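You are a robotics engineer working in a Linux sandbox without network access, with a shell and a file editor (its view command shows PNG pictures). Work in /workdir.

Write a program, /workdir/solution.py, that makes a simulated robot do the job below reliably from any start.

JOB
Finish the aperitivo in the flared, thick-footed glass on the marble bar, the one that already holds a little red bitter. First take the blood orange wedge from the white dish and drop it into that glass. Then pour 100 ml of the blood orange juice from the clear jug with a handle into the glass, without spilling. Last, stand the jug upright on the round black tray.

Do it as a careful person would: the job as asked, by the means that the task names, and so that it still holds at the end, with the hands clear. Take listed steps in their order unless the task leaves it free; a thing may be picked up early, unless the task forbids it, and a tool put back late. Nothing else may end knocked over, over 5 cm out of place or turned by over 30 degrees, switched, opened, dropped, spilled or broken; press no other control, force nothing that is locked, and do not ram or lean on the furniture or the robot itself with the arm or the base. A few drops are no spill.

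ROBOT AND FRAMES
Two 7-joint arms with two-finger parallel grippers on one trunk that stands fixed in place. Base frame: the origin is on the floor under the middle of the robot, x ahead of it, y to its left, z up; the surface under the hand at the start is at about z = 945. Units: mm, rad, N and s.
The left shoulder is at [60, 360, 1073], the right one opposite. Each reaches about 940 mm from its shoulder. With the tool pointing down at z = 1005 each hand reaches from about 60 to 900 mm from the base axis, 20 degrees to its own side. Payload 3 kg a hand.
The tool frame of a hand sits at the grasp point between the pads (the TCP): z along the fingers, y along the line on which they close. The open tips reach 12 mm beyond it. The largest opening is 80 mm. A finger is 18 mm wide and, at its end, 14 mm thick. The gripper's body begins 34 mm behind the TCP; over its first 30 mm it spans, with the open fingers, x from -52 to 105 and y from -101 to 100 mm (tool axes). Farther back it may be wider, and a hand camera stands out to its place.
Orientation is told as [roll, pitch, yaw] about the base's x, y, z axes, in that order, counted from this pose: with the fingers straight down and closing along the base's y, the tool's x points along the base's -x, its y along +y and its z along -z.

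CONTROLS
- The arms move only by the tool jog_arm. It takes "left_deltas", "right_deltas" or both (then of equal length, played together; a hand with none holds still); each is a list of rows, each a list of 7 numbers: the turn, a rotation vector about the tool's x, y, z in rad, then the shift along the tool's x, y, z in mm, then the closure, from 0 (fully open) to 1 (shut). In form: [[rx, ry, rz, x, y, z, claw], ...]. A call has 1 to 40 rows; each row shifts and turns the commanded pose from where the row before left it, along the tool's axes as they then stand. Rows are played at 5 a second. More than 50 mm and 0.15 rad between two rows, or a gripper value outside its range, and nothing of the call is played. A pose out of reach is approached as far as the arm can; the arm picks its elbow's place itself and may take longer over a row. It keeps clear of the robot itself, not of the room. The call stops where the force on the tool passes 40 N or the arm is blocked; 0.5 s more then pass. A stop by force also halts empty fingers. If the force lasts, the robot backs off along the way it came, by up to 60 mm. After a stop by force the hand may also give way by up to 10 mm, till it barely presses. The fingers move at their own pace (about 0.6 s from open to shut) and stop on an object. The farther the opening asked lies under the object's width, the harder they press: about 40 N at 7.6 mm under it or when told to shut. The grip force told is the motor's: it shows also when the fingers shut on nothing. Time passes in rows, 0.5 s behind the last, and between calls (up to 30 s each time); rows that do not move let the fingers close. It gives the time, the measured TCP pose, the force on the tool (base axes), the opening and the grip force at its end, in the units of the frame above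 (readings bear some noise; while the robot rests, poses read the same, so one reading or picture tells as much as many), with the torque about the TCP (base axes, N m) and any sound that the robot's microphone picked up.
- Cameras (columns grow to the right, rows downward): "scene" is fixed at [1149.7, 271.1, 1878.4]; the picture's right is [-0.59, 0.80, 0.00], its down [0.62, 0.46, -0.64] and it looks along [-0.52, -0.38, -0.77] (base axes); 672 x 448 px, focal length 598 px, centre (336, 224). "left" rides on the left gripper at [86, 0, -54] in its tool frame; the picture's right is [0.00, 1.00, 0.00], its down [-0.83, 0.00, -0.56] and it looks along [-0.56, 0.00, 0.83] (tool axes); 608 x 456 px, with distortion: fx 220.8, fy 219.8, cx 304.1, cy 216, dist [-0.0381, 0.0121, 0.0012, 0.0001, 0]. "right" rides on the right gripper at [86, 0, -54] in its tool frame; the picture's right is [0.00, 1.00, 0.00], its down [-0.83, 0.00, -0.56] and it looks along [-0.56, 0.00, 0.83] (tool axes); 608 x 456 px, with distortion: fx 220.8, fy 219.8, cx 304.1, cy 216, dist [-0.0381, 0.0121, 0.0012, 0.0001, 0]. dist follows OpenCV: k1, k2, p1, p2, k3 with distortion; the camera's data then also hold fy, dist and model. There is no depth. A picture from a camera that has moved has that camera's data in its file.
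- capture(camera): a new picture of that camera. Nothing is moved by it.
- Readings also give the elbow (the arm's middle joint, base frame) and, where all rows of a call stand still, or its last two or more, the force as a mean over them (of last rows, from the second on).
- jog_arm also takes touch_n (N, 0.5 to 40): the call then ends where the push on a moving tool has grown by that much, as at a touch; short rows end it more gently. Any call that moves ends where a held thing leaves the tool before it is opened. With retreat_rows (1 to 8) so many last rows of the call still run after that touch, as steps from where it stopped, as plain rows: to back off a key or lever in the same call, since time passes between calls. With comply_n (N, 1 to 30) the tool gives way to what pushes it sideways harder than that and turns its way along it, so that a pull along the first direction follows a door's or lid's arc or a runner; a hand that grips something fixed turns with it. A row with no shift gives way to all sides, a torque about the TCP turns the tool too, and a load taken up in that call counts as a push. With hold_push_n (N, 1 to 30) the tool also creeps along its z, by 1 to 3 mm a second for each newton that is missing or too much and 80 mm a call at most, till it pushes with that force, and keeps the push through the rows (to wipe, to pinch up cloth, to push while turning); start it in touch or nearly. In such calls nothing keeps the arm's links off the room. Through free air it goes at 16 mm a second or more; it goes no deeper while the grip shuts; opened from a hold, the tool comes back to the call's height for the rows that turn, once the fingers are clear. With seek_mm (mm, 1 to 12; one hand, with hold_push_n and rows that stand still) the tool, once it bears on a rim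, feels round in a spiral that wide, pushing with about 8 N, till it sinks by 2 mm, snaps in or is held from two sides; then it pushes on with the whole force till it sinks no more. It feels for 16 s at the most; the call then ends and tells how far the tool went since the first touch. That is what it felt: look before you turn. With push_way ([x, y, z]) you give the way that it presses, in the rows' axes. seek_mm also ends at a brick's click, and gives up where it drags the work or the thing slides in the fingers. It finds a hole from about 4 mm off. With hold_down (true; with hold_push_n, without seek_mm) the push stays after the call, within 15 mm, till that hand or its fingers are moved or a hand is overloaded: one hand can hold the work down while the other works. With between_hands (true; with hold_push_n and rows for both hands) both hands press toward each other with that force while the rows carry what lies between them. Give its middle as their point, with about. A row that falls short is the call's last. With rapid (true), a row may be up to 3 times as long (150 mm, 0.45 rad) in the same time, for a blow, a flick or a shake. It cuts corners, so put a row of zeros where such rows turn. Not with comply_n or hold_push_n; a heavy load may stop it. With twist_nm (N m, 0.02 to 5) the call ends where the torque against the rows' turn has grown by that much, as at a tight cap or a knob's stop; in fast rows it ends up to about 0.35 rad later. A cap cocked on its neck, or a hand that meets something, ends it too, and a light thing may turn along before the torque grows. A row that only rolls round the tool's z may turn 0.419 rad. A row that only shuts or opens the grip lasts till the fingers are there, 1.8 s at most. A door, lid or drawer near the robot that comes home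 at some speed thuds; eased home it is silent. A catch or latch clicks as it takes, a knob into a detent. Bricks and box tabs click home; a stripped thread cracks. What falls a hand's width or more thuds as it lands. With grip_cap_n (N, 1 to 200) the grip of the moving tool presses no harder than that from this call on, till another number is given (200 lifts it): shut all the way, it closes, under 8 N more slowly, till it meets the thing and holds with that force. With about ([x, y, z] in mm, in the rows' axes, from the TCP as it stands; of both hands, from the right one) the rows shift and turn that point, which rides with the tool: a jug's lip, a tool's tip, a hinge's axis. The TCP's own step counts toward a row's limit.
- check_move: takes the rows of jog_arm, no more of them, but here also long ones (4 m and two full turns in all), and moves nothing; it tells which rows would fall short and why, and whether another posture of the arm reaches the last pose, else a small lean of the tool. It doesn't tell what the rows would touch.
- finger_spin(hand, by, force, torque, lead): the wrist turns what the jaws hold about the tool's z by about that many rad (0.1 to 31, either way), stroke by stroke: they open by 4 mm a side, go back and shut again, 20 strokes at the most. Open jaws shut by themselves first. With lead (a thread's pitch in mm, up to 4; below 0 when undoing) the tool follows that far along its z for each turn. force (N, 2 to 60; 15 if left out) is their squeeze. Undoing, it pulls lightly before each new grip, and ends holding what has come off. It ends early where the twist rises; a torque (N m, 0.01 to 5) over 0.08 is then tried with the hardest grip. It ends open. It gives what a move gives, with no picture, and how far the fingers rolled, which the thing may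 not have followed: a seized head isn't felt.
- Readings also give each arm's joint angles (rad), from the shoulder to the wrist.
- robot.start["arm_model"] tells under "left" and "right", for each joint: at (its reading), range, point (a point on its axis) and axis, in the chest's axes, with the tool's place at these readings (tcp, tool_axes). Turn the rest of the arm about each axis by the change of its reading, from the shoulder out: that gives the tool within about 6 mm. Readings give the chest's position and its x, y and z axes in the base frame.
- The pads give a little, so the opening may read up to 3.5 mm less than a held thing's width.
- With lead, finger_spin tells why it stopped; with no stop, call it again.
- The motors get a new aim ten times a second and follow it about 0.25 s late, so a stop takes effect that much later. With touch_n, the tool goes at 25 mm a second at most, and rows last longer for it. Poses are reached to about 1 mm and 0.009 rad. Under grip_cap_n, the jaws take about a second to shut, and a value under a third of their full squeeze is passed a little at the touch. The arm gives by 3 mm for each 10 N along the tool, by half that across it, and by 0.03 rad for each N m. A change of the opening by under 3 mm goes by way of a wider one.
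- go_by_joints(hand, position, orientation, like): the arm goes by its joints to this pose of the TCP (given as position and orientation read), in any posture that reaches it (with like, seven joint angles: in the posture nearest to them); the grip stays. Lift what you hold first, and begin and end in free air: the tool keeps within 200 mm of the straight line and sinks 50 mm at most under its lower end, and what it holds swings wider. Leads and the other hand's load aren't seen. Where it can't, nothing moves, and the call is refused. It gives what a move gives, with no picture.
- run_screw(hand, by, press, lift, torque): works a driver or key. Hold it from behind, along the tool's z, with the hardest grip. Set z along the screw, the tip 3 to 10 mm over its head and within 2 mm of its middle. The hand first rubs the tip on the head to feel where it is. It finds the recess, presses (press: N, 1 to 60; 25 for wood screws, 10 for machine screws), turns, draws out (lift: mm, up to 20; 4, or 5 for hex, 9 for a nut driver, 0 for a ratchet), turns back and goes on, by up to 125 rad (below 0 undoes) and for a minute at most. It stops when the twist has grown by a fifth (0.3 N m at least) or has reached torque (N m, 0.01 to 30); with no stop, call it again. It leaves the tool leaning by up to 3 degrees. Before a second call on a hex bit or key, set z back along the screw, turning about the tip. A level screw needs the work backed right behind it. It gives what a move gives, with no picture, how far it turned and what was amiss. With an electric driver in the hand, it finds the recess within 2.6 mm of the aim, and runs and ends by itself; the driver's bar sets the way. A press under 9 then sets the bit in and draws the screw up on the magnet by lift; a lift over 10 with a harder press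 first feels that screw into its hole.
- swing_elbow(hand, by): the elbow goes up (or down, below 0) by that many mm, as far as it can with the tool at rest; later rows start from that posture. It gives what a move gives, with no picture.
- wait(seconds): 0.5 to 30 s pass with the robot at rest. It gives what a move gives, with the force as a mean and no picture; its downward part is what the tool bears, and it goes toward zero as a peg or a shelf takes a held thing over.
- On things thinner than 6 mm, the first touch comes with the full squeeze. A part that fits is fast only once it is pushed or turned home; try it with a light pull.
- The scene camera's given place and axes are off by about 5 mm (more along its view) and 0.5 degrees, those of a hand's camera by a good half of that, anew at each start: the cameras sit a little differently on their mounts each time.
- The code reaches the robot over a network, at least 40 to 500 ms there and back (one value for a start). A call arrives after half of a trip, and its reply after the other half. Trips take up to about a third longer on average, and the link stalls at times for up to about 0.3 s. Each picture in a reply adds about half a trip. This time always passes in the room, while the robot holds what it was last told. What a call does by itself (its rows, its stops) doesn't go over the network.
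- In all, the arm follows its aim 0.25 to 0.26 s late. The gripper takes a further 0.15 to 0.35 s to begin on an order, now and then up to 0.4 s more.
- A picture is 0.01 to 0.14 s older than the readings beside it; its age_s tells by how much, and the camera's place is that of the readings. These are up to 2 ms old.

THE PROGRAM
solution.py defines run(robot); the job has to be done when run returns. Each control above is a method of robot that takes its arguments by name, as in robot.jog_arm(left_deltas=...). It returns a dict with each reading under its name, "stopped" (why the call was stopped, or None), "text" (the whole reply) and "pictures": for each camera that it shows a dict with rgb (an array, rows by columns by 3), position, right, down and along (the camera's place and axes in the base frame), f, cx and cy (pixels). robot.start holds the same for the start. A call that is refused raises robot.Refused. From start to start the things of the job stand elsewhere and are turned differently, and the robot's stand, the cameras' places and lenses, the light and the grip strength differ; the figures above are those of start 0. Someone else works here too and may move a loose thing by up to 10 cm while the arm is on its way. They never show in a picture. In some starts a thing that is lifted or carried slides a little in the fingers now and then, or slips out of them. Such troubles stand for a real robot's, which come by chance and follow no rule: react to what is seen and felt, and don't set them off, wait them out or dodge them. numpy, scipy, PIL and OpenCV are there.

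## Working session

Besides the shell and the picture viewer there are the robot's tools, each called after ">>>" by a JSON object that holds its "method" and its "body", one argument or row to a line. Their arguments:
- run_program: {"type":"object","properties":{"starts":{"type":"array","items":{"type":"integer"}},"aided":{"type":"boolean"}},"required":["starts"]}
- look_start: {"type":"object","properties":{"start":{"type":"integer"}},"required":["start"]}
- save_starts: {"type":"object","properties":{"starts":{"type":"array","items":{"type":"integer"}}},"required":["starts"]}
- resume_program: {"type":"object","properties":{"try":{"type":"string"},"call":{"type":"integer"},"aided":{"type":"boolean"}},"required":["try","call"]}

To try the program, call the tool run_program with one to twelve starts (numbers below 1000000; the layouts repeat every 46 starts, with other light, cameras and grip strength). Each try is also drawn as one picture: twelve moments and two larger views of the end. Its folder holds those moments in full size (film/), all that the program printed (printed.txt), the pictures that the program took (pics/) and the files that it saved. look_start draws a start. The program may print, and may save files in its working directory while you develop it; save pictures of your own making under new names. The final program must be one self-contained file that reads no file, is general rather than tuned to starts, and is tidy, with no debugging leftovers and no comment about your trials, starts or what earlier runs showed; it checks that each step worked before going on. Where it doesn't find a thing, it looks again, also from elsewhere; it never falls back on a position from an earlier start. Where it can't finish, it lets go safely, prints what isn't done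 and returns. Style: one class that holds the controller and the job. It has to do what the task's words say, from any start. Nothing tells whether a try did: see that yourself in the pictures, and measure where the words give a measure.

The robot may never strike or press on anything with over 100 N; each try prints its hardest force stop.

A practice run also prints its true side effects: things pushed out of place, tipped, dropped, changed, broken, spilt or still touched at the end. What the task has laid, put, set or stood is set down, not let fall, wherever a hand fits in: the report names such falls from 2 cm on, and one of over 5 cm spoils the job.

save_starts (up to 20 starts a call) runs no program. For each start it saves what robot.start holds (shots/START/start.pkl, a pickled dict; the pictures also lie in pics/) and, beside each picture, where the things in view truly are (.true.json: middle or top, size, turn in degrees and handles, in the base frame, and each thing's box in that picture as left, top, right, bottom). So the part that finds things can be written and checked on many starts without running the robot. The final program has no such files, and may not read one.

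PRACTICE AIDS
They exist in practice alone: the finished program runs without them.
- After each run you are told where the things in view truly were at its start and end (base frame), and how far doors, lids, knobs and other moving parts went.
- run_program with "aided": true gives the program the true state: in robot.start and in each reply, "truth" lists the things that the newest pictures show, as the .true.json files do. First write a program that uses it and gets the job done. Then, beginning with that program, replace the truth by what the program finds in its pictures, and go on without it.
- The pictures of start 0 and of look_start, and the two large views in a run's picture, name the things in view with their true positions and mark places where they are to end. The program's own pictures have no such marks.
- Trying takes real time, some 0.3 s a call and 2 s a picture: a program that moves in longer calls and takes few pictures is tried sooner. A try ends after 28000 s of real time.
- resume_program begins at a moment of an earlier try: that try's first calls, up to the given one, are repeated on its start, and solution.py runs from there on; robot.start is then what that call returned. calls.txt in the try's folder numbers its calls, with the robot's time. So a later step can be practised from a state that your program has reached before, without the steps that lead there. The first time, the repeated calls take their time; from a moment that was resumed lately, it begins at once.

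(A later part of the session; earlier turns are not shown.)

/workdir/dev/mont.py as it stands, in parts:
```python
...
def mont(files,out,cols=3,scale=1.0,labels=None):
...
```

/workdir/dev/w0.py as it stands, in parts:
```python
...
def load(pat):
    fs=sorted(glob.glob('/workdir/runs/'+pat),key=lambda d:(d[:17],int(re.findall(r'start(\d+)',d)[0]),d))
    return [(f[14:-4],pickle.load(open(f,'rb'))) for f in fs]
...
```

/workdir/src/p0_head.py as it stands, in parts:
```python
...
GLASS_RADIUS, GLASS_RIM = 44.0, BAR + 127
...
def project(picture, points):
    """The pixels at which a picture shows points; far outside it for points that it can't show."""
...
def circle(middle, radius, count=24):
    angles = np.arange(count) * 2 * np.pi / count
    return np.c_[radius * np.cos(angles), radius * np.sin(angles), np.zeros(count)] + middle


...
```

```bash
cd /workdir; cat src/p4_job.py; cat dev/stub.py
```

```text
    # ------------------------------------------------------------------ looking

    def park(self, hand):
        """Takes an empty hand up and then to its own side, where its camera overlooks the bar."""
        pose = shift(350, np.sign(self.shoulder[hand][1]) * 450, 1400) @ turn(1, np.pi)
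        if np.linalg.norm(gap(self.aim[hand], pose)[0]) < 10:
            return
        if self.aim[hand][2, 3] < BAR + 230:
            self.jog(hand, [shift(z=BAR + 240 - self.aim[hand][2, 3]) @ self.aim[hand]])
        self.travel(hand, pose, np.array([-0.3, -0.6, 0, 1.75, 0, 2.0, -0.3]))
        if self.claw[hand]:
            self.grip(hand, 80)

    def view(self, hands, target, views, rings=None, screens=()):
        """Brings a camera to bear on a target; returns its hand."""
        hand, posture, pose = self.plan_view(hands, np.asarray(target, float), views,
                                             self.obstacles() if rings is None else rings, screens)
        self.travel(hand, pose, posture)
        return hand

    def watch(self, target, poses):
        """Brings the free hand's camera to bear on a target, clear of the other arm as it goes through poses."""
        hand, other = self.holder, HANDS[self.holder == "right"]
        joints = [self.joints(hand)[None]]
        for leg in zip([self.aim[hand], *poses], poses):
            joints.append(self.rehearse(hand, joints[-1], leg, [])[0])
        centres, radii = self.bulk(hand, np.vstack(joints), self.jug_load(self.hold))
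        rings = [np.c_[balls[:, :2], 0 * radii, radii + 25, balls[:, 2] + radii + 25] for balls in centres]
        outward = -np.sign(self.shoulder[other][1])
        views = [(outward * swing, elevation, distance)
                 for elevation, distance in ((55, 270), (60, 350), (50, 420), (60, 480), (45, 540), (45, 640))
                 for swing in (45, 60, 30, 15, 0)]
        screens = carry(poses[-1] @ np.linalg.inv(self.hold), [(0, 0, z) for z in (50, 100, 150)])
        return self.view([other], target, views, np.vstack([self.obstacles("jug"), *rings]), screens)

    def survey(self):
        """Finds the things on the bar. While one is missing, the hands look again from elsewhere."""
        for hand in HANDS:
            self.park(hand)
        pictures = [self.capture(camera) for camera in ("scene", *HANDS)]
        for x, y in ((660, 120), (560, 330), (760, -40)):
            for hand in HANDS:
                self.view([hand], (x, np.sign(self.shoulder[hand][1]) * y, BAR), [(0, up, 470) for up in (85, 75, 65)])
                pictures.append(self.capture(hand))
                self.park(hand)
            tray, jug = self.find_tray(pictures), self.find_jug(pictures)
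            if tray is None or jug is None:
                continue
            self.tray = tray
            self.jug = shift(*jug[:2], self.floor_at(jug))
            glass = self.find_glass(pictures)
            if glass is not None:
                self.glass = glass
                return pictures
        raise Trouble("the tray, the jug or the glass is not to be seen")

    def see_glass(self, camera):
        """Updates the glass's place; tells whether the picture shows it."""
        glass = self.locate_glass(self.capture(camera), self.glass, 120)
        if glass is not None:
            self.glass = glass
        return glass is not None

    def see_jug(self):
        """Measures the jug from above from opposite sides, which cancels the camera's errors, till two views agree."""
        hands, last = HANDS, None
        for swings in ((60, 45, 20, 0), (-120, -90, -60, -30, 0)) * 3:
            views = [(swing, elevation, 200) for elevation in (90, 80) for swing in swings]
            hands = [self.view(hands, self.jug[:3, 3] + (0, 0, JUG_HEIGHT), views)]
            jug = self.locate_jug(self.capture(hands[0]), self.jug[:3, 3], 130)
            if jug is None:
                continue
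            if last is not None:
                way, spin = gap(last, jug)
                if np.linalg.norm(way) < 12 and abs(spin[2]) < 5 * DEG:
                    self.jug = shift(*way / 2) @ last @ turn(2, spin[2] / 2)
                    return self.park(hands[0])
            last = jug if np.linalg.norm(gap(self.jug, jug)[0]) < 25 else None
            self.jug = jug
        raise Trouble("the jug is not to be made out from above")

    def see_tray(self, cameras):
        """Updates the tray's place from its rim; tells whether the pictures show it."""
        fits = [self.rim_score(self.capture(camera), (*self.tray[:2], TRAY_RIM), TRAY_RADIUS - 3, 120) for camera in cameras]
        score, tray = peak(sum(ndimage.maximum_filter(score, 9) + 0.1 * score for score, _ in fits), fits[0][1])
        self.dbg = score, tray, [peak(*fit) for fit in fits]
        if score > 0.45:
            self.tray = tray
        return score > 0.45

    def see_hold(self):
        """Updates how the jug hangs in the fingers; returns by how many degrees it has sagged since it was taken."""
        hold, as_seen = self.hold_when_taken
        unmoved = self.measured(self.holder) @ np.linalg.inv(as_seen)
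        contrast, jug = self.fit_jug(self.capture(self.holder), unmoved, [0, 0, 0, 0.06, 0.09, 0])
        if contrast > 0.06:
            self.hold = np.linalg.inv(jug) @ unmoved @ hold
        return Rotation.from_matrix((hold @ np.linalg.inv(self.hold))[:3, :3]).as_rotvec()[1] / DEG

    # ------------------------------------------------------------------ the wedge

    def take_wedge(self):
        hand, posture, grip = self.plan_wedge()
        self.grip(hand, 58)
        self.travel(hand, self.aloft(hand, shift(z=100) @ self.wedge @ grip, 100), posture)
        for height in (100, 35):
            aimed = self.wedge
            self.move(hand, [shift(z=height) @ aimed @ grip], mm=20)
            picture = self.capture(hand)
            score, dish = peak(*self.rim_score(picture, (*self.dish[:2], DISH_RIM), DISH_RADIUS, 40))
            if score > 0.5:
                self.dish = dish
            wedge = self.locate_wedge(picture, aimed[:3, 3])
            if wedge is None or np.linalg.norm(gap(aimed, wedge)[0]) > 0.3 * height:
                raise Trouble("the wedge is no longer where it was")
            self.wedge = wedge @ turn(2, np.pi * (wedge[:3, 0] @ aimed[:3, 0] < 0))
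        pick = self.wedge @ grip
        self.move(hand, [shift(z=30) @ pick])
        self.settle(hand)
        if self.jog(hand, [pick], mm=3, touch_n=3):
            if self.aim[hand][2, 3] > pick[2, 3] + 18:
                raise Trouble("the fingers met something above the wedge")
            self.move(hand, [shift(z=1.5) @ self.aim[hand]])
        pick = self.aim[hand]
        self.way_back[hand] = [self.aloft(hand, shift(z=100) @ pick, 100), shift(z=100) @ pick, shift(z=20) @ pick, pick]
        self.grip(hand, 0, 20)
        self.move(hand, [shift(z=30) @ pick], mm=10)
        self.check_wedge(hand)
        self.move(hand, self.way_back[hand][1::-1], mm=20)
        return hand

    def check_wedge(self, hand):
        if not 12 < self.opening(hand) < 48:
            raise Trouble("the wedge is not in the fingers")

    def wedge_is_in_glass(self):
        for swing in (0, 50, -50):
            hand = self.view(HANDS[::-1], self.glass, [(swing, 80, 200), (swing / 2, 70, 200), (0, 60, 200)])
            found = self.see_glass(hand) and self.peel_in_glass(self.capture(hand))
            self.park(hand)
            if found:
                return True
        return False

    def garnish(self):
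        pictures = self.survey()
        place = self.find_wedge(pictures)
        wedges = [self.locate_wedge(picture, place) for picture in pictures[-2:] if place is not None]
        wedges = [wedge for wedge in wedges if wedge is not None and np.linalg.norm(wedge[:2, 3] - place[:2]) < 30]
        if place is None or (self.dish is not None and not wedges):
            if self.wedge_is_in_glass():
                return
            raise Trouble("the wedge is not to be seen")
        if self.dish is None:
            self.dish = place
        self.wedge = shift(*place[:2], self.floor_at(place) + 13.5) @ turn(2, bearing(wedges[-1][:2, 0]) if wedges else 0)
        hand = self.take_wedge()
        way = self.plan_drop(hand, self.joints(hand)[None], self.aim[hand])[1]
        if way is None:
            raise Trouble("the glass is out of reach")
        planned = self.glass
        for k, pose in enumerate(way):
            for _ in range(3):
                aimed = self.glass
                self.move(hand, [shift(*(aimed - planned)[:2]) @ pose], mm=20, rad=0.08)
                self.check_wedge(hand)
                if k < 2 and not self.see_glass(hand):
                    raise Trouble("the glass is no longer where it was")
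                if np.linalg.norm(self.glass - aimed) < 15:
                    break
        self.grip(hand, 50)
        self.way_back[hand] = []
        self.move(hand, [shift(z=40) @ self.aim[hand]], mm=20)
        self.grip(hand, 80)
        dropped_in = self.peel_in_glass(self.capture(hand))
        self.move(hand, [shift(*(self.glass - planned)[:2]) @ way[0]])
        self.park(hand)
        if not dropped_in and not self.wedge_is_in_glass():
            raise Trouble("the wedge has not landed in the glass")

    # ------------------------------------------------------------------ the jug

    def shift_jug(self, plan):
        """Carries the jug by its rim to where its handle can be taken."""
        _, hand, posture, way = plan
        self.grip(hand, 40)
        self.travel(hand, way[0], posture)
        self.move(hand, [way[1]], mm=25)
        score, rim = peak(*self.rim_score(self.capture(hand), self.jug[:3, 3] + (0, 0, JUG_HEIGHT - 1), JUG_RADIUS, 30))
        if score < 0.35 or np.linalg.norm(rim[:2] - self.jug[:2, 3]) > 12:
            raise Trouble("the jug is no longer where it was")
        self.move(hand, [way[2]], mm=10, touch_n=6)
        self.grip(hand, 0)
        if not 1 < self.opening(hand) < 9:
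            raise Trouble("the jug's rim is not in the fingers")
        self.move(hand, [way[3]], mm=4)
        try:
            self.move(hand, way[4:-3], mm=12, rad=0.1)
        finally:
            self.jog(hand, [shift(z=way[-3][2, 3] - 3 - self.aim[hand][2, 3]) @ self.aim[hand]], mm=3, touch_n=7)
            self.jug = self.aim[hand] @ np.linalg.inv(way[2]) @ self.jug
            self.jug = shift(*self.jug[:2, 3], BAR) @ turn(2, bearing(self.jug[:2, 0]))
        self.grip(hand, 40)
        self.move(hand, [way[-2]], mm=15)
        self.move(hand, [way[-1]])
        self.park(hand)

    def take_jug(self, pour):
        """Hooks a finger through the handle, grips its top bar and lifts the jug."""
        for _ in range(4):
            self.see_jug()
            hand, side, posture, shifting = self.plan_jug(pour)
            if not shifting:
                break
            self.shift_jug(shifting)
        else:
            raise Trouble("the jug can't be brought to where its handle is in reach")
        grip = self.hook(side)
        way = self.way_in(self.jug @ grip)
        self.grip(hand, 38)
        self.travel(hand, way[0], posture)
        self.move(hand, way[1:2], mm=10, touch_n=8)
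        self.settle(hand)
        contrast, jug = self.fit_jug(self.capture(hand), self.jug, [6, 6, 3, 0, 0, 0], 3)
        if contrast < 0.09 or np.linalg.norm(gap(jug, self.jug)[0][:2]) > 12:
            raise Trouble("the jug is no longer where it was")
        aside = shift((0, -3, 3)[self.attempt % 3])
        self.move(hand, [way[1] @ aside, way[2] @ aside], mm=10, touch_n=4)
        self.jog(hand, way[3:], mm=2, touch_n=3)
        self.grip(hand, 0)
        if not 9 < self.opening(hand) < 16:
            raise Trouble("the handle is not in the fingers")
        tool = self.measured(hand)
        as_seen = self.fit_jug(self.capture(hand), self.jug, [2, 2, 2, 0, 0, 0], 3)[1]
        self.holder, self.hold = hand, np.linalg.inv(self.jug) @ tool
        self.hold_when_taken = self.hold, np.linalg.inv(as_seen) @ tool
        up = [pose @ self.hold for pose in self.way_up(self.jug)]
        self.way_back[hand] = [shift(z=20) @ up[0], shift(z=-5) @ up[0]]
        self.move(hand, [shift(z=15) @ up[0]], mm=4)
        if self.weigh(hand, 1) < 4:
            raise Trouble("the jug has not come up")
        self.way_back[hand] = [shift(z=85) @ up[2], up[2], up[1], *self.way_back[hand]]
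        self.move(hand, up[1:], mm=10, rad=0.05)
        self.see_hold()

    @staticmethod
    def outflow(tilts, brim):
        """The weight of juice that runs over the lip during rows at these tilts, if it is level with it at brim."""
        run, tilt = 0.0, tilts[0]
        for aim in np.interp(np.arange(0, len(tilts), 0.1), np.arange(len(tilts)), tilts):
            tilt += 0.2 * (aim - tilt)
            run += 0.016 * max(PER_DEGREE * (tilt - brim) - run, 0) ** 2
        return run

    @staticmethod
    def dash(top, rows):
        """Tilts, in degrees, for one brisk and even run of juice, cut off sharply: a trickle would cling to the jug."""
        start = top - 0.32 * rows
        return np.r_[np.linspace(47, start, 7)[1:], np.linspace(start, top, rows + 1)[1:], np.linspace(top, 47, 6)[1:]]

    def tip(self, heading, tilts, mm=40, rad=0.12):
        self.move(self.holder, [self.tipped(heading, tilt * DEG) @ self.hold for tilt in tilts], mm, rad)

    def weigh_jug(self):
        """The mean of a long reading, since a millilitre weighs far less than the sensor's noise."""
        self.weigh(self.holder, 0.5)
        return np.mean([self.weigh(self.holder, 25) for _ in range(2)])

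    def dose(self, heading, other):
        """Pours in dashes and weighs the jug after each, which also tells at what tilt the next begins to run."""
        weight = self.weigh_jug()
        self.full = self.full or weight
        self.poured = self.full - weight
        brim = BRIM + self.poured / PER_DEGREE
        for count in range(6):
            missing = DOSE - self.poured
            if missing < 0.07:
                return
            sag, aimed = self.see_hold(), self.glass
            if self.see_glass(other) and np.linalg.norm(self.glass - aimed) > 20:
                raise Trouble("the glass has been moved")
            # Sag beyond the usual is larger than it looks, because the handle also slides.
            unseen = 0.6 * max(sag - 2.5, 0)
            amount = missing - 0.01 if count and missing < 0.75 else min(0.48, 0.6 * missing)
            rows = max(4, round((amount - 0.07) / 0.05))
            top = brentq(lambda top: self.outflow(self.dash(top, rows), brim - unseen) - amount, brim - 10, brim + 20)
            tilts = self.dash(top, rows)
            self.tip(heading, [47], 12, 0.04)
            self.tip(heading, tilts)
            run = self.full - self.weigh_jug() - self.poured
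            self.poured += run
            self.juice = JUICE_DEPTH - 18 * self.poured
            brim = brentq(lambda brim: self.outflow(tilts, brim) - max(run, 0.01), 30, top) + unseen + run / PER_DEGREE
            self.dbg = dict(sag=sag, amount=amount, rows=rows, top=top, run=run, brim=brim - run / PER_DEGREE)
            print(f"{100 * self.poured / DOSE:.0f} ml are poured.")
        if DOSE - self.poured > 0.1:
            raise Trouble("too little juice has run")

    def pour(self):
        if self.attempt:
            self.survey()
        self.take_jug(True)
        hand = self.holder
        plans = self.plan_pour(hand, self.joints(hand)[None], self.aim[hand], self.hold)
        if not plans:
            raise Trouble("the glass is out of reach")
        heading = max(plans, key=lambda plan: plan[2].max())[0]
        tilts = [self.tipped(heading, tilt * DEG) @ self.hold for tilt in (25, 70, 46)]
        across = self.way_across(self.aim[hand], tilts[0])
        self.move(hand, across[1:3], mm=14, rad=0.06)
        planned = self.glass
        other = self.watch(self.glass, tilts)
        seen = self.see_glass(other)
        if not seen:
            self.jog(hand, [shift(-100 * np.cos(heading), -100 * np.sin(heading)) @ across[2]], mm=14)
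            seen = self.see_glass(other)
            self.move(hand, [across[2]], mm=14)
        if not seen or np.linalg.norm(self.glass - planned) > 30:
            raise Trouble("the glass is no longer where it was")
        try:
            self.see_hold()
            self.tip(heading, [25], 14, 0.06)
            self.see_glass(other)
            self.tip(heading, [35, 47], 12, 0.04)
            self.dose(heading, other)
        finally:
            self.jog(hand, [self.tipped(heading, 25 * DEG) @ self.hold], 12, 0.05)
        self.park(other)

    def stand_on_tray(self):
        hand, other = self.holder, HANDS[self.holder == "right"]
        for _ in range(4):
            if not self.see_tray(("scene", *HANDS)):
                self.watch(self.tray, [self.aim[hand]])
                seen = self.see_tray(("scene", *HANDS))
                self.park(other)
                if not seen:
                    raise Trouble("the tray is no longer where it was")
            self.see_hold()
            planned = self.tray
            (_, jug), _ = self.plan_landing(hand, self.joints(hand)[None], self.aim[hand], self.hold, self.tray_places(hand))
            if jug is None:
                raise Trouble("the tray is out of reach")
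            tipped, upright, _ = self.way_up(jug)[::-1]
            self.move(hand, [tipped @ self.hold, upright @ self.hold], mm=14, rad=0.06)
            self.see_hold()
            if self.see_tray(("scene", *HANDS)) and np.linalg.norm((self.tray - planned)[:2]) < 25:
                self.move(hand, [shift(z=30) @ jug @ self.hold], mm=8)
                touched = self.jog(hand, [shift(z=-10) @ jug @ self.hold], mm=2, touch_n=6)
                self.dbg = touched, (self.aim[hand] - jug @ self.hold)[2, 3]
                if touched and (self.aim[hand] - jug @ self.hold)[2, 3] < 13:
                    break
            self.move(hand, [upright @ self.hold, tipped @ self.hold], mm=10, rad=0.05)
        else:
            raise Trouble("the jug finds no footing on the tray")
        self.move(hand, [shift(z=-2) @ self.aim[hand]])
        self.grip(hand, 38)
        self.jug, self.holder, self.way_back[hand] = jug, None, []
        way = self.way_in(self.aim[hand])[::-1]
        self.move(hand, way[1:3], mm=10)
        self.move(hand, way[3:])
        self.park(hand)

    def jug_is_on_tray(self):
        """The survey finds the juice's surface only at the height that it has in the upright jug."""
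        self.survey()
        return np.linalg.norm(self.jug[:2, 3] - self.tray[:2]) < TRAY_RADIUS - JUG_RADIUS - 10

    def shelve(self):
        if not self.holder:
            if self.jug_is_on_tray():
                return
            self.take_jug(False)
        self.stand_on_tray()
        if not self.jug_is_on_tray():
            raise Trouble("the jug does not stand on the tray")

    # ------------------------------------------------------------------ the job

    def let_go(self):
        """Sets what is held back where it was taken, and takes both hands clear."""
        for hand in sorted(HANDS, key=lambda hand: bool(self.way_back[hand])):
            way = self.way_back[hand]
            if way and self.opening(hand) > 5:
                self.move(hand, [shift(z=max(0, way[0][2, 3] - self.aim[hand][2, 3])) @ self.aim[hand], *way[:-1]], 14, 0.06)
                self.jog(hand, way[-1:], mm=2, touch_n=5)
            if self.claw[hand] == 1:
                self.grip(hand, min(self.opening(hand) + 26, 80))
            if hand == self.holder:
                self.jug, self.holder = self.aim[hand] @ np.linalg.inv(self.hold), None
                self.move(hand, [self.aim[hand] @ shift(6)])
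            self.way_back[hand] = []
            if self.aim[hand][2, 3] < BAR + 200:
                self.jog(hand, [self.aim[hand] @ shift(z=-55)], mm=10, touch_n=10)
            self.park(hand)

    def carry_out(self, step):
        """Tries a step a few times, each time from a safe state; tells whether it is done."""
        for self.attempt in range(5):
            try:
                step()
                return True
            except Trouble as trouble:
                print(f"Set back: {trouble}.")
            try:
                self.let_go()
            except Trouble as trouble:
                print(f"The hands can't get clear: {trouble}.")
                break
        return False

    def work(self):
        steps = {"the wedge into the glass": self.garnish, "100 ml of juice into the glass": self.pour,
                 "the jug onto the tray": self.shelve}
        for name, step in list(steps.items()):
            if not self.carry_out(step):
                print("Not done:", "; ".join(steps) + ".")
                return
            del steps[name]
        print("The aperitivo is finished.")


def run(robot):
    Aperitivo(robot).work()


import pickle, time, functools
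def _fmt(v):
    if isinstance(v, np.ndarray):
        if v.shape == (4, 4): return '<%s %.1f>' % (np.round(v[:3, 3], 1), bearing(v[:2, 0]) / DEG)
        return str(np.round(v, 1)) if v.size < 8 else '..'
    if isinstance(v, (float, np.floating)): return '%.2f' % v
    if isinstance(v, (tuple, list)): return '(' + ', '.join(_fmt(x) for x in v[:6]) + ')'
    if isinstance(v, dict): return '..' if 'rgb' in v else ' '.join(k + '=' + _fmt(x) for k, x in v.items())
    return str(v)[:70]
class Dev(Aperitivo):
    count = 0
    known = {}
    def __init__(self, robot):
        Aperitivo.__init__(self, robot)
        for name in ('find_tray', 'find_jug', 'find_wedge', 'find_glass', 'locate_glass', 'locate_jug', 'locate_wedge', 'peel_in_glass', 'fit_jug', 'see_tray', 'see_hold',
                     'plan_jug', 'plan_wedge', 'watch', 'weigh_jug', 'stand_on_tray', 'let_go', 'check_wedge', 'take_jug', 'shift_jug'):
            setattr(self, name, self.wrap(name, getattr(self, name)))
    def wrap(self, name, f):
        def g(*a, **k):
            if name == 'see_hold' and isinstance(getattr(self, 'dbg', None), dict): print('   dash', _fmt(self.dbg))
            self.dbg = Aperitivo.dbg = None; del self.dbg
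            r = f(*a, **k)
            extra = self.opening(a[0]) if name == 'check_wedge' else self.opening(self.holder) if self.holder else ''
            print('%.0f #%d' % (self.state['time'], self.count), name, _fmt(r), '|', _fmt(self.dbg), extra)
            return r
        return g
    def dose(self, *a):
        Aperitivo.dose(self, *a); print('   dash', _fmt(self.dbg)); self.dbg = None
    def jog(self, hand, poses, *a, **k):
        stop = Aperitivo.jog(self, hand, poses, *a, **k)
        if stop: print('%.0f' % self.state['time'], 'STOP', hand, stop[:90], _fmt(self.aim[hand]), 'goal', _fmt(poses[-1]))
        if self.state.get('sound'): print('   sound', self.state['sound'])
        return stop
    def capture(self, c):
        if self.holder: self.jug = self.measured(self.holder) @ np.linalg.inv(self.hold)
        o = self.robot.capture(camera=c); self.count += 1
        t = o.get('truth')
        if t:
            if isinstance(t, dict): t = t.get('things', t)
            for k in t: self.known[k['name']] = k
        pickle.dump(dict(pic=o['pictures'][c], truth=dict(self.known), state={k: v for k, v in self.state.items() if k not in ('pictures', 'text', 'truth')},
                         me={k: getattr(self, k) for k in ('jug', 'glass', 'tray', 'dish', 'wedge', 'holder', 'hold', 'hold_when_taken', 'juice')}, hold=self.hold, holder=self.holder), open(f'c{self.count:02d}_{c}.pkl', 'wb'))
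        if c == self.holder and t and 'juice jug' in self.known:
            j = self.known['juice jug']; want = self.jug
            print('     truth off', np.round(want[:3,:3].T @ (np.array(j['centre']) - carry(want, [[-22.5, 0, 75]])[0])).astype(int), 'tilt', round(j['tilt'] - np.degrees(np.arccos(min(1, want[2, 2]))),1), 'yaw', round(wrapped(j['yaw'] * DEG - bearing(want[:2, 0])) / DEG))
        return develop(o['pictures'][c])


def run(robot):
    Dev(robot).work()
```

```bash
cd /workdir; for s in 9 13; do echo "=== $s"; cut -c1-170 runs/021_start$s/printed.txt | head -150; done
```

```text
=== 9
25 #5 find_tray [ 608. -112.  945.] | 0.83 
25 #5 find_jug [544. 264. 945.] | 0.73 
25 #5 locate_glass [ 890.   71. 1072.] | (0.66, [ 890.   71. 1072.]) 
25 #5 locate_glass [ 896.   68. 1072.] | (0.75, [ 896.   68. 1072.]) 
25 #5 find_glass [ 893.    69.5 1072. ] | (0.75, [ 896.   68. 1072.]) 
25 #5 find_wedge [628. 440. 945.] | 0.53 
25 #5 locate_wedge <[629.4 431.4 958.5] 87.1> | ((78.22, 23.23), 86.58, 1349) 
25 #5 locate_wedge <[631.5 444.  958.5] 93.2> | ((62.00, 23.00), 90.00, 1099) 
25 #5 plan_wedge (left, [-0.2  0.   0.1  1.8 -0.   1.3 -1.7], <[0. 0. 0.] -0.0>) | 0.45 
34 #6 locate_wedge <[627.3 453.  963.5] 92.7> | ((26.06, 67.19), 2.29, 1307) 
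36 #7 locate_wedge <[628.6 452.1 963.5] 92.7> | ((24.72, 77.16), 3.22, 1274) 
46 #7 check_wedge None | None 29.1
56 #7 check_wedge None | None 28.2
56 #8 locate_glass [ 891.    69.5 1072. ] | (1.08, [ 891.    69.5 1072. ]) 
58 #8 check_wedge None | None 28.2
58 #9 locate_glass [ 890.    69.5 1072. ] | (0.92, [ 890.    69.5 1072. ]) 
60 #9 check_wedge None | None 28.2
65 #10 peel_in_glass True | 324.49 
75 #11 locate_jug <[546.5 263.  945. ] 119.5> | (1.05, 1.13) 
80 #12 locate_jug <[543.  261.5 945. ] 120.0> | (1.03, 1.13) 
84 #12 plan_jug (left, -1, [-0.8 -0.3  1.5  2.1 -1.1  1.9  0.5], (0.71, left, [-0.9 -0.6  0.8  2.   0.4  1.5  0.7], (<[ 510.8  291.  1224. ] -130.2>, <[ 510.8  291.  1129
117 STOP left stopped in row 5 (left hand): the force on the tool changed by as much as was asked; the c <[ 584.8  284.5 1088.8] 118.9> goal <[ 583.8  283.6 1081. ] 118.6
125 #13 shift_jug None | None 
128 #14 locate_jug <[552.9 264.9 945. ] 15.5> | (1.11, 1.14) 
133 #15 locate_jug <[549.9 263.4 945. ] 16.0> | (1.09, 1.16) 
136 #15 plan_jug (left, -1, [ 0.1  0.2  0.8  1.9 -1.2  2.3  0.7], None) | 0.63 
153 #16 fit_jug (0.16, <[548.1 263.2 946.5] 15.8>) | [-3.4  0.   1.5  0.   0.   0. ] 
161 #17 fit_jug (0.19, <[552.7 266.  943.7] 15.8>) | [ 1.7  1.4 -1.3  0.   0.   0. ] 
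     truth off [-1  0 -1] tilt 1.5 yaw 1
168 #18 fit_jug (0.21, <[ 493.4  248.5 1019.5] 15.3>) | [0. 0. 0. 0. 0. 0.] 12.3
168 #18 see_hold 1.84 | [0. 0. 0. 0. 0. 0.] 12.3
168 #18 take_jug None | [0. 0. 0. 0. 0. 0.] 12.3
180 #18 watch right | 0.35 12.3
180 #19 locate_glass [ 891.    74.5 1072. ] | (0.51, [ 891.    74.5 1072. ]) 12.3
     truth off [1 0 0] tilt -0.4 yaw 0
180 #20 fit_jug (0.22, <[ 774.5  205.1 1098.7] -49.2>) | [0. 0. 0. 0. 0. 0.] 12.3
180 #20 see_hold 1.66 | [0. 0. 0. 0. 0. 0.] 12.3
183 #21 locate_glass [ 890.    74.5 1072. ] | (0.54, [ 890.    74.5 1072. ]) 12.3
239 #21 weigh_jug 8.45 | None 12.3
     truth off [ 1 -1  1] tilt -1.2 yaw 0
239 #22 fit_jug (0.21, <[ 798.7  181.3 1056.6] -49.4>) | [0. 0. 0. 0. 0. 0.] 12.3
239 #22 see_hold 1.15 | [0. 0. 0. 0. 0. 0.] 12.3
239 #23 locate_glass [ 891.    73.5 1072. ] | (0.52, [ 891.    73.5 1072. ]) 12.3
299 #23 weigh_jug 8.02 | None 12.3
43 ml are poured.
   dash sag=1.15 amount=0.48 rows=8 top=63.54 run=0.43 brim=57.61
     truth off [ 1 -1  1] tilt -1.4 yaw 1
299 #24 fit_jug (0.21, <[ 799.5  179.9 1057.3] -49.7>) | [0. 0. 0. 0. 0. 0.] 12.3
299 #24 see_hold 0.74 | [0. 0. 0. 0. 0. 0.] 12.3
299 #25 locate_glass [ 903.   111.5 1072. ] | (0.56, [ 903.   111.5 1072. ]) 12.3
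Set back: the glass has been moved.
320 STOP left stopped in row 11 (left hand): the force on the tool changed by as much as was asked; the  <[ 495.7  244.7 1076.8] 175.0> goal <[ 495.7  246.1 1069.7] 175.5
331 #25 let_go None | None 
353 #30 find_tray [ 608. -112.  945.] | 0.84 
353 #30 find_jug [552. 264. 945.] | 0.72 
353 #30 locate_glass [ 890.    69.5 1072. ] | (0.64, [ 890.    69.5 1072. ]) 
353 #30 locate_glass [ 896.    68.5 1072. ] | (0.65, [ 896.    68.5 1072. ]) 
353 #30 find_glass [ 893.   69. 1072.] | (0.65, [ 896.    68.5 1072. ]) 
356 #31 locate_jug <[552.5 262.5 945. ] 15.0> | (1.09, 1.15) 
362 #32 locate_jug <[549.5 261.  945. ] 15.5> | (1.08, 1.16) 
365 #32 plan_jug (left, -1, [ 0.1  0.2  0.8  1.9 -1.2  2.3  0.7], None) | 0.61 
381 #33 fit_jug (0.15, <[549.  261.7 946. ] 15.3>) | [-2.   0.5  1.   0.   0.   0. ] 
388 #34 fit_jug (0.16, <[552.3 265.6 942.9] 15.3>) | [ 2.3  3.4 -2.1  0.   0.   0. ] 
     truth off [-2  0 -2] tilt 1.3 yaw 1
396 #35 fit_jug (0.18, <[ 492.5  251.  1019.1] 15.5>) | [0. 0. 0. 0. 0. 0.] 12.2
396 #35 see_hold 1.52 | [0. 0. 0. 0. 0. 0.] 12.2
396 #35 take_jug None | [0. 0. 0. 0. 0. 0.] 12.2
407 #35 watch right | 0.35 12.2
407 #36 locate_glass [ 887.  114. 1072.] | (0.57, [ 887.  114. 1072.]) 12.2
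Set back: the glass is no longer where it was.
423 STOP left stopped in row 12 (left hand): the force on the tool changed by as much as was asked; the  <[ 494.   248.4 1075.7] 175.9> goal <[ 494.1  247.  1069.6] 175.7
435 #36 let_go None | None 
457 #41 find_tray [ 608. -112.  945.] | 0.82 
457 #41 find_jug [548. 264. 945.] | 0.73 
457 #41 locate_glass [ 890.   70. 1072.] | (0.60, [ 890.   70. 1072.]) 
457 #41 locate_glass [ 896.   68. 1072.] | (0.68, [ 896.   68. 1072.]) 
457 #41 find_glass [ 893.   69. 1072.] | (0.68, [ 896.   68. 1072.]) 
461 #42 locate_jug <[551.5 263.5 945. ] 13.0> | (1.10, 1.14) 
466 #43 locate_jug <[548.5 262.5 945. ] 13.5> | (1.08, 1.16) 
469 #43 plan_jug (left, -1, [-0.1  0.1  1.   2.  -1.2  2.3  0.7], None) | 0.61 
485 #44 fit_jug (0.16, <[548.  263.2 945.5] 13.2>) | [-1.9  0.6  0.5  0.   0.   0. ] 
492 #45 fit_jug (0.17, <[550.9 266.1 943.4] 13.2>) | [ 1.6  2.9 -1.6  0.   0.   0. ] 
     truth off [-2 -1 -1] tilt 1.5 yaw -1
500 #46 fit_jug (0.17, <[ 491.2  254.7 1019.4] 13.6>) | [0. 0. 0. 0. 0. 0.] 12.4
500 #46 see_hold 1.55 | [0. 0. 0. 0. 0. 0.] 12.4
500 #46 take_jug None | [0. 0. 0. 0. 0. 0.] 12.4
510 #46 watch right | 0.35 12.0
510 #47 locate_glass [ 886.  117. 1072.] | (0.57, [ 886.  117. 1072.]) 12.0
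Set back: the glass is no longer where it was.
526 STOP left stopped in row 12 (left hand): the force on the tool changed by as much as was asked; the  <[ 493.2  250.3 1075.4] 173.5> goal <[ 492.6  250.1 1069.5] 173.3
538 #47 let_go None | None 
560 #52 find_tray [ 608. -112.  945.] | 0.84 
560 #52 find_jug [548. 256. 945.] | 0.73 
560 #52 locate_glass [ 921.  105. 1072.] | (0.61, [ 921.  105. 1072.]) 
560 #52 locate_glass [ 896.   68. 1072.] | (0.69, [ 896.   68. 1072.]) 
560 #52 find_glass [ 908.5   86.5 1072. ] | (0.69, [ 896.   68. 1072.]) 
563 #53 locate_jug <[552.  256.5 945. ] 5.0> | (1.07, 1.15) 
568 #54 locate_jug <[549. 255. 945.] 5.0> | (1.08, 1.17) 
572 #54 plan_jug (left, -1, [-0.7 -0.4  1.4  2.2 -1.   1.7  0.5], None) | 0.54 
586 #55 fit_jug (0.16, <[546.7 254.6 947.2] 5.0>) | [-3.9 -0.9  2.2  0.   0.   0. ] 
594 #56 fit_jug (0.16, <[552.8 258.3 943.7] 5.0>) | [ 2.5  2.3 -1.3  0.   0.   0. ] 
     truth off [ 0 -1 -2] tilt 1.8 yaw -1
602 #57 fit_jug (0.17, <[ 494.5  252.4 1021. ] 4.8>) | [0. 0. 0. 0. 0. 0.] 12.2
602 #57 see_hold 1.52 | [0. 0. 0. 0. 0. 0.] 12.2
602 #57 take_jug None | [0. 0. 0. 0. 0. 0.] 12.2
613 #57 watch right | 0.31 12.1
613 #58 locate_glass [ 891.5  117.5 1072. ] | (0.72, [ 891.5  117.5 1072. ]) 12.1
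Set back: the glass is no longer where it was.
629 STOP left stopped in row 11 (left hand): the force on the tool changed by as much as was asked; the  <[ 494.7  250.4 1077.4] 164.5> goal <[ 493.6  250.6 1069.8] 164.7
641 #58 let_go None | None 
663 #63 find_tray [ 608. -112.  945.] | 0.84 
663 #63 find_jug [552. 256. 945.] | 0.72 
663 #63 locate_glass [ 890.5   70.5 1072. ] | (0.62, [ 890.5   70.5 1072. ]) 
663 #63 locate_glass [ 896.5   68.5 1072. ] | (0.66, [ 896.5   68.5 1072. ]) 
663 #63 find_glass [ 893.5   69.5 1072. ] | (0.66, [ 896.5   68.5 1072. ]) 
666 #64 locate_jug <[554.5 255.5 945. ] 4.0> | (1.07, 1.14) 
671 #65 locate_jug <[551.5 253.5 945. ] 4.0> | (1.07, 1.17) 
674 #65 plan_jug (left, -1, [-0.7 -0.4  1.4  2.2 -1.   1.7  0.5], None) | 0.61 
690 #66 fit_jug (0.16, <[549.2 253.7 947.4] 4.0>) | [-3.9 -0.5  2.4  0.   0.   0. ] 
696 #67 fit_jug (0.16, <[554.9 258.2 942.5] 4.0>) | [ 2.1  3.6 -2.5  0.   0.   0. ] 
     truth off [-2  0 -1] tilt 1.3 yaw 0
704 #68 fit_jug (0.17, <[ 495.3  255.8 1018.9] 4.0>) | [0. 0. 0. 0. 0. 0.] 12.3
704 #68 see_hold 1.03 | [0. 0. 0. 0. 0. 0.] 12.3
704 #68 take_jug None | [0. 0. 0. 0. 0. 0.] 12.3
715 #68 watch right | 0.35 12.2
715 #69 locate_glass [ 887.5  113.5 1072. ] | (0.60, [ 887.5  113.5 1072. ]) 12.2
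Set back: the glass is no longer where it was.
730 STOP left stopped in row 12 (left hand): the force on the tool changed by as much as was asked; the  <[ 494.4  252.3 1076.1] 164.3> goal <[ 494.8  251.4 1069.8] 164.4
742 #69 let_go None | None 
Not done: 100 ml of juice into the glass; the jug onto the tray.
=== 13
26 #5 find_tray [ 572. -484.  945.] | 0.81 
26 #5 find_jug [ 480. -124.  945.] | 0.74 
26 #5 locate_glass [ 899.   81. 1072.] | (0.65, [ 899.   81. 1072.]) 
26 #5 locate_glass [ 894.   74. 1072.] | (0.77, [ 894.   74. 1072.]) 
26 #5 find_glass [ 896.5   77.5 1072. ] | (0.77, [ 894.   74. 1072.]) 
26 #5 find_wedge [620.  76. 945.] | 0.50 
26 #5 locate_wedge <[628.1  77.3 958.5] 87.4> | ((68.30, 26.35), 86.48, 1249) 
26 #5 locate_wedge <[631.9  87.9 958.5] 92.9> | ((26.02, 61.07), 2.12, 1135) 
26 #5 plan_wedge (left, [-0.2  0.2  0.7  1.6 -0.2  1.4 -0.9], <[0. 0. 0.] -0.0>) | 0.45 
34 #6 locate_wedge <[621.5  86.2 963.5] 93.3> | ((25.20, 65.25), 3.58, 1102) 
36 #7 locate_wedge <[622.3  88.3 963.5] 94.2> | ((22.85, 72.34), 5.79, 1154) 
45 #7 check_wedge None | None 28.9
54 #7 check_wedge None | None 28.9
54 #8 locate_glass [ 891.5   74.5 1072. ] | (1.11, [ 891.5   74.5 1072. ]) 
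57 #8 check_wedge None | None 28.9
57 #9 locate_glass [ 893.5   79.5 1072. ] | (0.89, [ 893.5   79.5 1072. ]) 
59 #9 check_wedge None | None 29.1
64 #10 peel_in_glass True | 304.57 
74 #11 locate_jug <[ 487.5 -120.5  945. ] -47.5> | (1.09, 1.07) 
79 #12 locate_jug <[ 487.  -121.5  945. ] -47.5> | (1.07, 1.12) 
82 #12 plan_jug (right, -1, [-1.7  0.4  1.7  2.1  1.   1.8 -0.5], (0.89, right, [-0.8 -0.3  1.   1.8  0.3  1.5 -0.9], (<[ 526.7 -141.5 1224. ] -117.5>, <[ 526.7 -141.5 11
131 STOP right stopped in row 5 (right hand): the force on the tool changed by as much as was asked; the  <[ 504.2  -79.  1085.6] -21.0> goal <[ 503.   -79.4 1081. ] -20.
141 #13 shift_jug None | None 
145 #14 locate_jug <[ 490.2 -117.   945. ] 49.0> | (1.09, 1.02) 
149 #15 locate_jug <[ 489.2 -118.   945. ] 50.0> | (1.10, 1.05) 
152 #15 plan_jug (right, -1, [-1.6  0.4  1.6  2.1  1.   1.8 -0.5], None) | 0.25 
196 #16 fit_jug (0.15, <[ 489.1 -122.   945.7] 49.5>) | [-3.8 -2.5  0.7  0.   0.   0. ] 
203 #17 fit_jug (0.17, <[ 490.5 -121.5  943.4] 49.5>) | [-2.5 -3.1 -1.6  0.   0.   0. ] 
     truth off [-2  0 -2] tilt 1.4 yaw 0
211 #18 fit_jug (0.18, <[ 450.4 -167.3 1021.5] 49.2>) | [0. 0. 0. 0. 0. 0.] 12.1
211 #18 see_hold 1.96 | [0. 0. 0. 0. 0. 0.] 12.1
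211 #18 take_jug None | [0. 0. 0. 0. 0. 0.] 12.1
224 #18 watch left | 0.13 12.1
224 #19 locate_glass None | (0.37, [ 864.5  182.5 1072. ]) 12.1
228 #20 locate_glass None | (0.47, [ 895.5   71.5 1072. ]) 12.1
Set back: the glass is no longer where it was.
249 STOP right stopped in row 12 (right hand): the force on the tool changed by as much as was asked; the <[ 452.  -161.6 1077.5] -150.4> goal <[ 451.4 -162.1 1069.7] -15
262 #20 let_go None | None 
283 #25 find_tray [ 572. -484.  945.] | 0.81 
283 #25 find_jug [ 484. -120.  945.] | 0.75 
283 #25 locate_glass [ 896.5   80.5 1072. ] | (0.52, [ 896.5   80.5 1072. ]) 
283 #25 locate_glass [ 894.5   74.5 1072. ] | (0.61, [ 894.5   74.5 1072. ]) 
283 #25 find_glass [ 895.5   77.5 1072. ] | (0.61, [ 894.5   74.5 1072. ]) 
287 #26 locate_jug <[ 490.  -117.5  945. ] 48.5> | (1.09, 0.99) 
292 #27 locate_jug <[ 489.  -118.5  945. ] 49.5> | (1.08, 1.08) 
295 #27 plan_jug (right, -1, [-1.6  0.5  1.7  2.1  0.9  1.7 -0.4], None) | 0.24 
339 #28 fit_jug (0.15, <[ 488.9 -122.5  945.7] 49.0>) | [-3.8 -2.5  0.7  0.   0.   0. ] 
346 #29 fit_jug (0.17, <[ 490.3 -121.7  943.3] 49.0>) | [-2.3 -3.  -1.7  0.   0.   0. ] 
     truth off [-2  1 -1] tilt 1.7 yaw 0
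354 #30 fit_jug (0.19, <[ 449.9 -166.9 1019.3] 48.9>) | [0. 0. 0. 0. 0. 0.] 12.1
354 #30 see_hold 1.84 | [0. 0. 0. 0. 0. 0.] 12.1
354 #30 take_jug None | [0. 0. 0. 0. 0. 0.] 12.1
368 #30 watch left | 0.13 12.1
368 #31 locate_glass None | (0.37, [ 864.5  182.5 1072. ]) 12.1
370 #32 locate_glass None | (0.47, [ 895.5   72.5 1072. ]) 12.1
Set back: the glass is no longer where it was.
392 STOP right stopped in row 11 (right hand): the force on the tool changed by as much as was asked; the <[ 450.1 -161.9 1077.2] -151.1> goal <[ 450.8 -162.1 1069.7] -15
405 #32 let_go None | None 
427 #37 find_tray [ 572. -484.  945.] | 0.82 
427 #37 find_jug [ 484. -120.  945.] | 0.75 
427 #37 locate_glass [ 897.5   80.5 1072. ] | (0.51, [ 897.5   80.5 1072. ]) 
427 #37 locate_glass [ 894.5   74.5 1072. ] | (0.62, [ 894.5   74.5 1072. ]) 
427 #37 find_glass [ 896.    77.5 1072. ] | (0.62, [ 894.5   74.5 1072. ]) 
431 #38 locate_jug <[ 489.  -118.5  945. ] 47.5> | (1.09, 1.02) 
435 #39 locate_jug <[ 488.  -119.5  945. ] 48.5> | (1.09, 1.10) 
438 #39 plan_jug (right, -1, [-1.7  0.5  1.7  2.2  0.9  1.7 -0.4], None) | 0.24 
482 #40 fit_jug (0.15, <[ 487.8 -123.   945.8] 48.0>) | [-3.4 -2.1  0.8  0.   0.   0. ] 
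490 #41 fit_jug (0.17, <[ 488.9 -122.4  942.9] 48.0>) | [-2.3 -2.6 -2.1  0.   0.   0. ] 
     truth off [-2  0 -2] tilt 1.5 yaw 0
498 #42 fit_jug (0.19, <[ 447.6 -167.7 1020.1] 48.2>) | [ 0.  0.  0. -0.  0.  0.] 12.1
498 #42 see_hold 1.96 | [ 0.  0.  0. -0.  0.  0.] 12.1
498 #42 take_jug None | [ 0.  0.  0. -0.  0.  0.] 12.1
511 #42 watch left | 0.13 12.1
511 #43 locate_glass None | (0.37, [ 865.   182.5 1072. ]) 12.1
514 #44 locate_glass None | (0.48, [ 895.    72.5 1072. ]) 12.1
Set back: the glass is no longer where it was.
535 STOP right stopped in row 11 (right hand): the force on the tool changed by as much as was asked; the <[ 449.  -162.3 1077.7] -152.0> goal <[ 448.6 -161.9 1069.8] -15
549 #44 let_go None | None 
572 #49 find_tray [ 572. -484.  945.] | 0.81 
572 #49 find_jug [ 484. -120.  945.] | 0.75 
572 #49 locate_glass [ 897.    80.5 1072. ] | (0.51, [ 897.    80.5 1072. ]) 
572 #49 locate_glass [ 894.    73.5 1072. ] | (0.62, [ 894.    73.5 1072. ]) 
572 #49 find_glass [ 895.5   77.  1072. ] | (0.62, [ 894.    73.5 1072. ]) 
575 #50 locate_jug <[ 488.5 -120.5  945. ] 46.0> | (1.09, 1.01) 
580 #51 locate_jug <[ 488. -121.  945.] 46.5> | (1.10, 1.11) 
583 #51 plan_jug (right, 1, [-0.3  0.7  1.6  2.  -1.7  2.7  0.7], (0.92, right, [-0.1 -0.1  0.6  1.8  0.1  1.5 -2.2], (<[ 506.2  -80.  1224. ] -23.8>, <[ 506.2  -80.  112
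632 STOP right stopped in row 5 (right hand): the force on the tool changed by as much as was asked; the  <[ 601.4 -165.6 1086. ] -70.0> goal <[ 600.1 -165.7 1081. ] -70.
642 #52 shift_jug None | None 
645 #53 locate_jug <[ 562.9 -180.1  945. ] 2.0> | (1.11, 1.12) 
650 #54 locate_jug <[ 561.9 -181.6  945. ] 2.0> | (1.10, 1.15) 
653 #54 plan_jug (right, 1, [-0.3  0.9  1.7  2.  -1.9  2.8  0.6], None) | 0.26 
697 #55 fit_jug (0.17, <[ 554.6 -176.5  947.5] 2.0>) | [-7.6  4.6  2.5  0.   0.   0. ] 
704 #56 fit_jug (0.18, <[ 560.  -178.8  943. ] 2.0>) | [-2.3  2.1 -2.   0.   0.   0. ] 
     truth off [-2  1 -2] tilt 1.6 yaw 0
712 #57 fit_jug (0.19, <[ 498.7 -181.  1021.2] 1.6>) | [0. 0. 0. 0. 0. 0.] 12.2
712 #57 see_hold 2.46 | [0. 0. 0. 0. 0. 0.] 12.2
712 #57 take_jug None | [0. 0. 0. 0. 0. 0.] 12.2
724 #57 watch left | 0.41 12.1
724 #58 locate_glass [ 893.5   74.  1072. ] | (0.82, [ 893.5   74.  1072. ]) 12.1
     truth off [1 0 1] tilt -0.9 yaw 0
724 #59 fit_jug (0.21, <[ 888.4 -104.3 1101.5] 87.4>) | [0. 0. 0. 0. 0. 0.] 12.1
724 #59 see_hold 1.22 | [0. 0. 0. 0. 0. 0.] 12.1
727 #60 locate_glass [ 894.5   74.  1072. ] | (0.83, [ 894.5   74.  1072. ]) 12.1
784 #60 weigh_jug 8.44 | None 12.0
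     truth off [0 1 0] tilt -0.9 yaw 0
784 #61 fit_jug (0.22, <[ 888.8  -72.3 1060.9] 87.1>) | [0. 0. 0. 0. 0. 0.] 12.0
784 #61 see_hold 0.41 | [0. 0. 0. 0. 0. 0.] 12.0
784 #62 locate_glass [ 894.5   74.  1072. ] | (0.74, [ 894.5   74.  1072. ]) 12.0
844 #62 weigh_jug 7.97 | None 12.0
47 ml are poured.
   dash sag=0.41 amount=0.48 rows=8 top=63.54 run=0.47 brim=57.27
     truth off [-1  0 -1] tilt -0.2 yaw 0
844 #63 fit_jug (0.21, <[ 887.2  -74.8 1061.8] 87.3>) | [0. 0. 0. 0. 0. 0.] 12.0
844 #63 see_hold 0.41 | [0. 0. 0. 0. 0. 0.] 12.0
844 #64 locate_glass [ 894.5   74.  1072. ] | (0.71, [ 894.5   74.  1072. ]) 12.0
904 #64 weigh_jug 7.42 | None 12.0
102 ml are poured.
   dash sag=0.41 amount=0.52 rows=9 top=66.72 run=0.55 brim=59.91
     truth off [-2  0  0] tilt -0.1 yaw 0
910 #67 see_tray True | (1.09, [ 567. -491.  969.], ((0.89, [ 571. -497.  969.]), (0.00, [ 452. -604.  969.]), (0.21, [ 546. -453.  969.]))) 12.0
     truth off [-2  0  0] tilt -0.1 yaw 0
910 #68 fit_jug (0.20, <[ 887.3 -112.4 1018.3] 87.2>) | [ 0.  0.  0. -0.  0.  0.] 12.0
910 #68 see_hold 1.10 | [ 0.  0.  0. -0.  0.  0.] 12.0
     truth off [-1  1  0] tilt 0.6 yaw 0
924 #69 fit_jug (0.20, <[ 563.1 -487.4  993.5] -14.6>) | [ 0.  0.  0. -0.  0.  0.] 12.1
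924 #69 see_hold 1.52 | [ 0.  0.  0. -0.  0.  0.] 12.1
     truth off [0 1 0] tilt 0.1 yaw 0
924 #72 see_tray True | (1.34, [ 566. -483.  969.], ((0.82, [ 564. -489.  969.]), (0.21, [ 563. -478.  969.]), (0.27, [ 554. -462.  969.]))) 12.1
932 STOP right stopped in row 18 (right hand): the force on the tool changed by as much as was asked; the <[ 508.9 -477.3 1078.8] -175.0> goal <[ 509.8 -476.5 1069.7] -17
946 #72 stand_on_tray None | (stopped in row 18 (right hand): the force on the tool changed by as mu, -0.87) 
967 #77 find_tray [ 572. -484.  945.] | 0.77 
967 #77 find_jug [ 568. -500.  945.] | 0.50 
967 #77 locate_glass [ 896.5   79.  1072. ] | (0.59, [ 896.5   79.  1072. ]) 
967 #77 locate_glass [ 894.5   74.  1072. ] | (0.72, [ 894.5   74.  1072. ]) 
967 #77 find_glass [ 895.5   76.5 1072. ] | (0.72, [ 894.5   74.  1072. ]) 
The aperitivo is finished.
```

```bash
cd /workdir; cat dev/w0.py; ls runs/021_start9 | head -100 | tr '\n' ' '; cat dev/mont.py
```

```text
import pickle,glob,re,time
from mont import mont
exec(''.join(open('/workdir/src/'+f).read() for f in ('p0_head.py','p1_arm.py','p2_plan.py','p3_see.py')))
def load(pat):
    fs=sorted(glob.glob('/workdir/runs/'+pat),key=lambda d:(d[:17],int(re.findall(r'start(\d+)',d)[0]),d))
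    return [(f[14:-4],pickle.load(open(f,'rb'))) for f in fs]
def jugpose(t):
    j=t['juice jug'];return shift(*j['centre'][:2], j['foot_top_z'][0]) @ turn(2, j['yaw'] * DEG) @ shift(22.5)
def mk(t=None):
    a=Aperitivo.__new__(Aperitivo);a.jug=a.glass=a.tray=a.dish=a.wedge=a.holder=None;a.juice=JUICE_DEPTH
    if t: a.jug=jugpose(t);a.glass=np.array(t['rocks glass']['centre'],float)
    return a
np.set_printoptions(precision=1,suppress=True,linewidth=200)
c01_scene.pkl c02_right.pkl c03_left.pkl c04_right.pkl c05_left.pkl c06_left.pkl c07_left.pkl c08_left.pkl c09_left.pkl c10_left.pkl c11_left.pkl c12_left.pkl c13_left.pkl c14_left.pkl c15_left.pkl c16_left.pkl c17_left.pkl c18_left.pkl c19_right.pkl c20_left.pkl c21_right.pkl c22_left.pkl c23_right.pkl c24_left.pkl c25_right.pkl c26_scene.pkl c27_right.pkl c28_left.pkl c29_right.pkl c30_left.pkl c31_left.pkl c32_left.pkl c33_left.pkl c34_left.pkl c35_left.pkl c36_right.pkl c37_scene.pkl c38_right.pkl c39_left.pkl c40_right.pkl c41_left.pkl c42_left.pkl c43_left.pkl c44_left.pkl c45_left.pkl c46_left.pkl c47_right.pkl c48_scene.pkl c49_right.pkl c50_left.pkl c51_right.pkl c52_left.pkl c53_left.pkl c54_left.pkl c55_left.pkl c56_left.pkl c57_left.pkl c58_right.pkl c59_scene.pkl c60_right.pkl c61_left.pkl c62_right.pkl c63_left.pkl c64_left.pkl c65_left.pkl c66_left.pkl c67_left.pkl c68_left.pkl c69_right.pkl calls.txt film film.png pics printed.txt solution.py from PIL import Image, ImageDraw
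import sys
def mont(files,out,cols=3,scale=1.0,labels=None):
    ims=[Image.open(f).convert('RGB') if isinstance(f,str) else Image.fromarray(f) for f in files]
    ims=[i.resize((int(i.width*scale),int(i.height*scale)),Image.LANCZOS) for i in ims]
    w=max(i.width for i in ims);h=max(i.height for i in ims)
    rows=(len(ims)+cols-1)//cols
    M=Image.new('RGB',(w*cols,h*rows))
    for k,i in enumerate(ims):
        if labels: ImageDraw.Draw(i).text((3,3),str(labels[k]),fill=(0,255,0))
        M.paste(i,((k%cols)*w,(k//cols)*h))
    M.save(out)
```

```bash
cd /workdir/dev; cat > g1.py <<'E'
from w0 import *
import sys
L=[]
for pat in ['021_start9/c19*','021_start9/c25*','021_start9/c58*','021_start9/c51*','021_start13/c19*','021_start13/c20*']:
    L+=load(pat+'.pkl')
ims=[]
for n,d in L:
    p=d['pic'];im=p['rgb'].copy()
    g=np.array(d['truth']['rocks glass']['centre'])
    c=project(p,[[g[0],g[1],1020]])[0].astype(int)
    im=cv2.resize(im,None,fx=3,fy=3,interpolation=cv2.INTER_CUBIC)
    for q in project(p,circle((g[0],g[1],GLASS_RIM),44,12)): cv2.circle(im,tuple((q*3+1).astype(int)),1,(0,255,0),-1)
    im=cv2.copyMakeBorder(im,300,300,300,300,0)
    ims.append(im[c[1]*3+300-220:c[1]*3+300+220,c[0]*3+300-250:c[0]*3+300+250])
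    print(n,np.round(p['position']),g)
mont(ims,'/tmp/a.png',3,1,[n for n,_ in L])
E
python g1.py
```

```text
021_start9/c19_right [ 809. -187. 1394.] [ 888.   71. 1014.]
021_start9/c25_right [ 809. -187. 1394.] [ 888.   71. 1014.]
021_start9/c58_right [ 829. -170. 1394.] [ 888.   71. 1014.]
021_start9/c51_right [ 623. -135. 1413.] [ 888.   71. 1014.]
021_start13/c19_left [ 724.  421. 1454.] [ 888.   71. 1014.]
021_start13/c20_left [ 724.  421. 1454.] [ 888.   71. 1014.]
```

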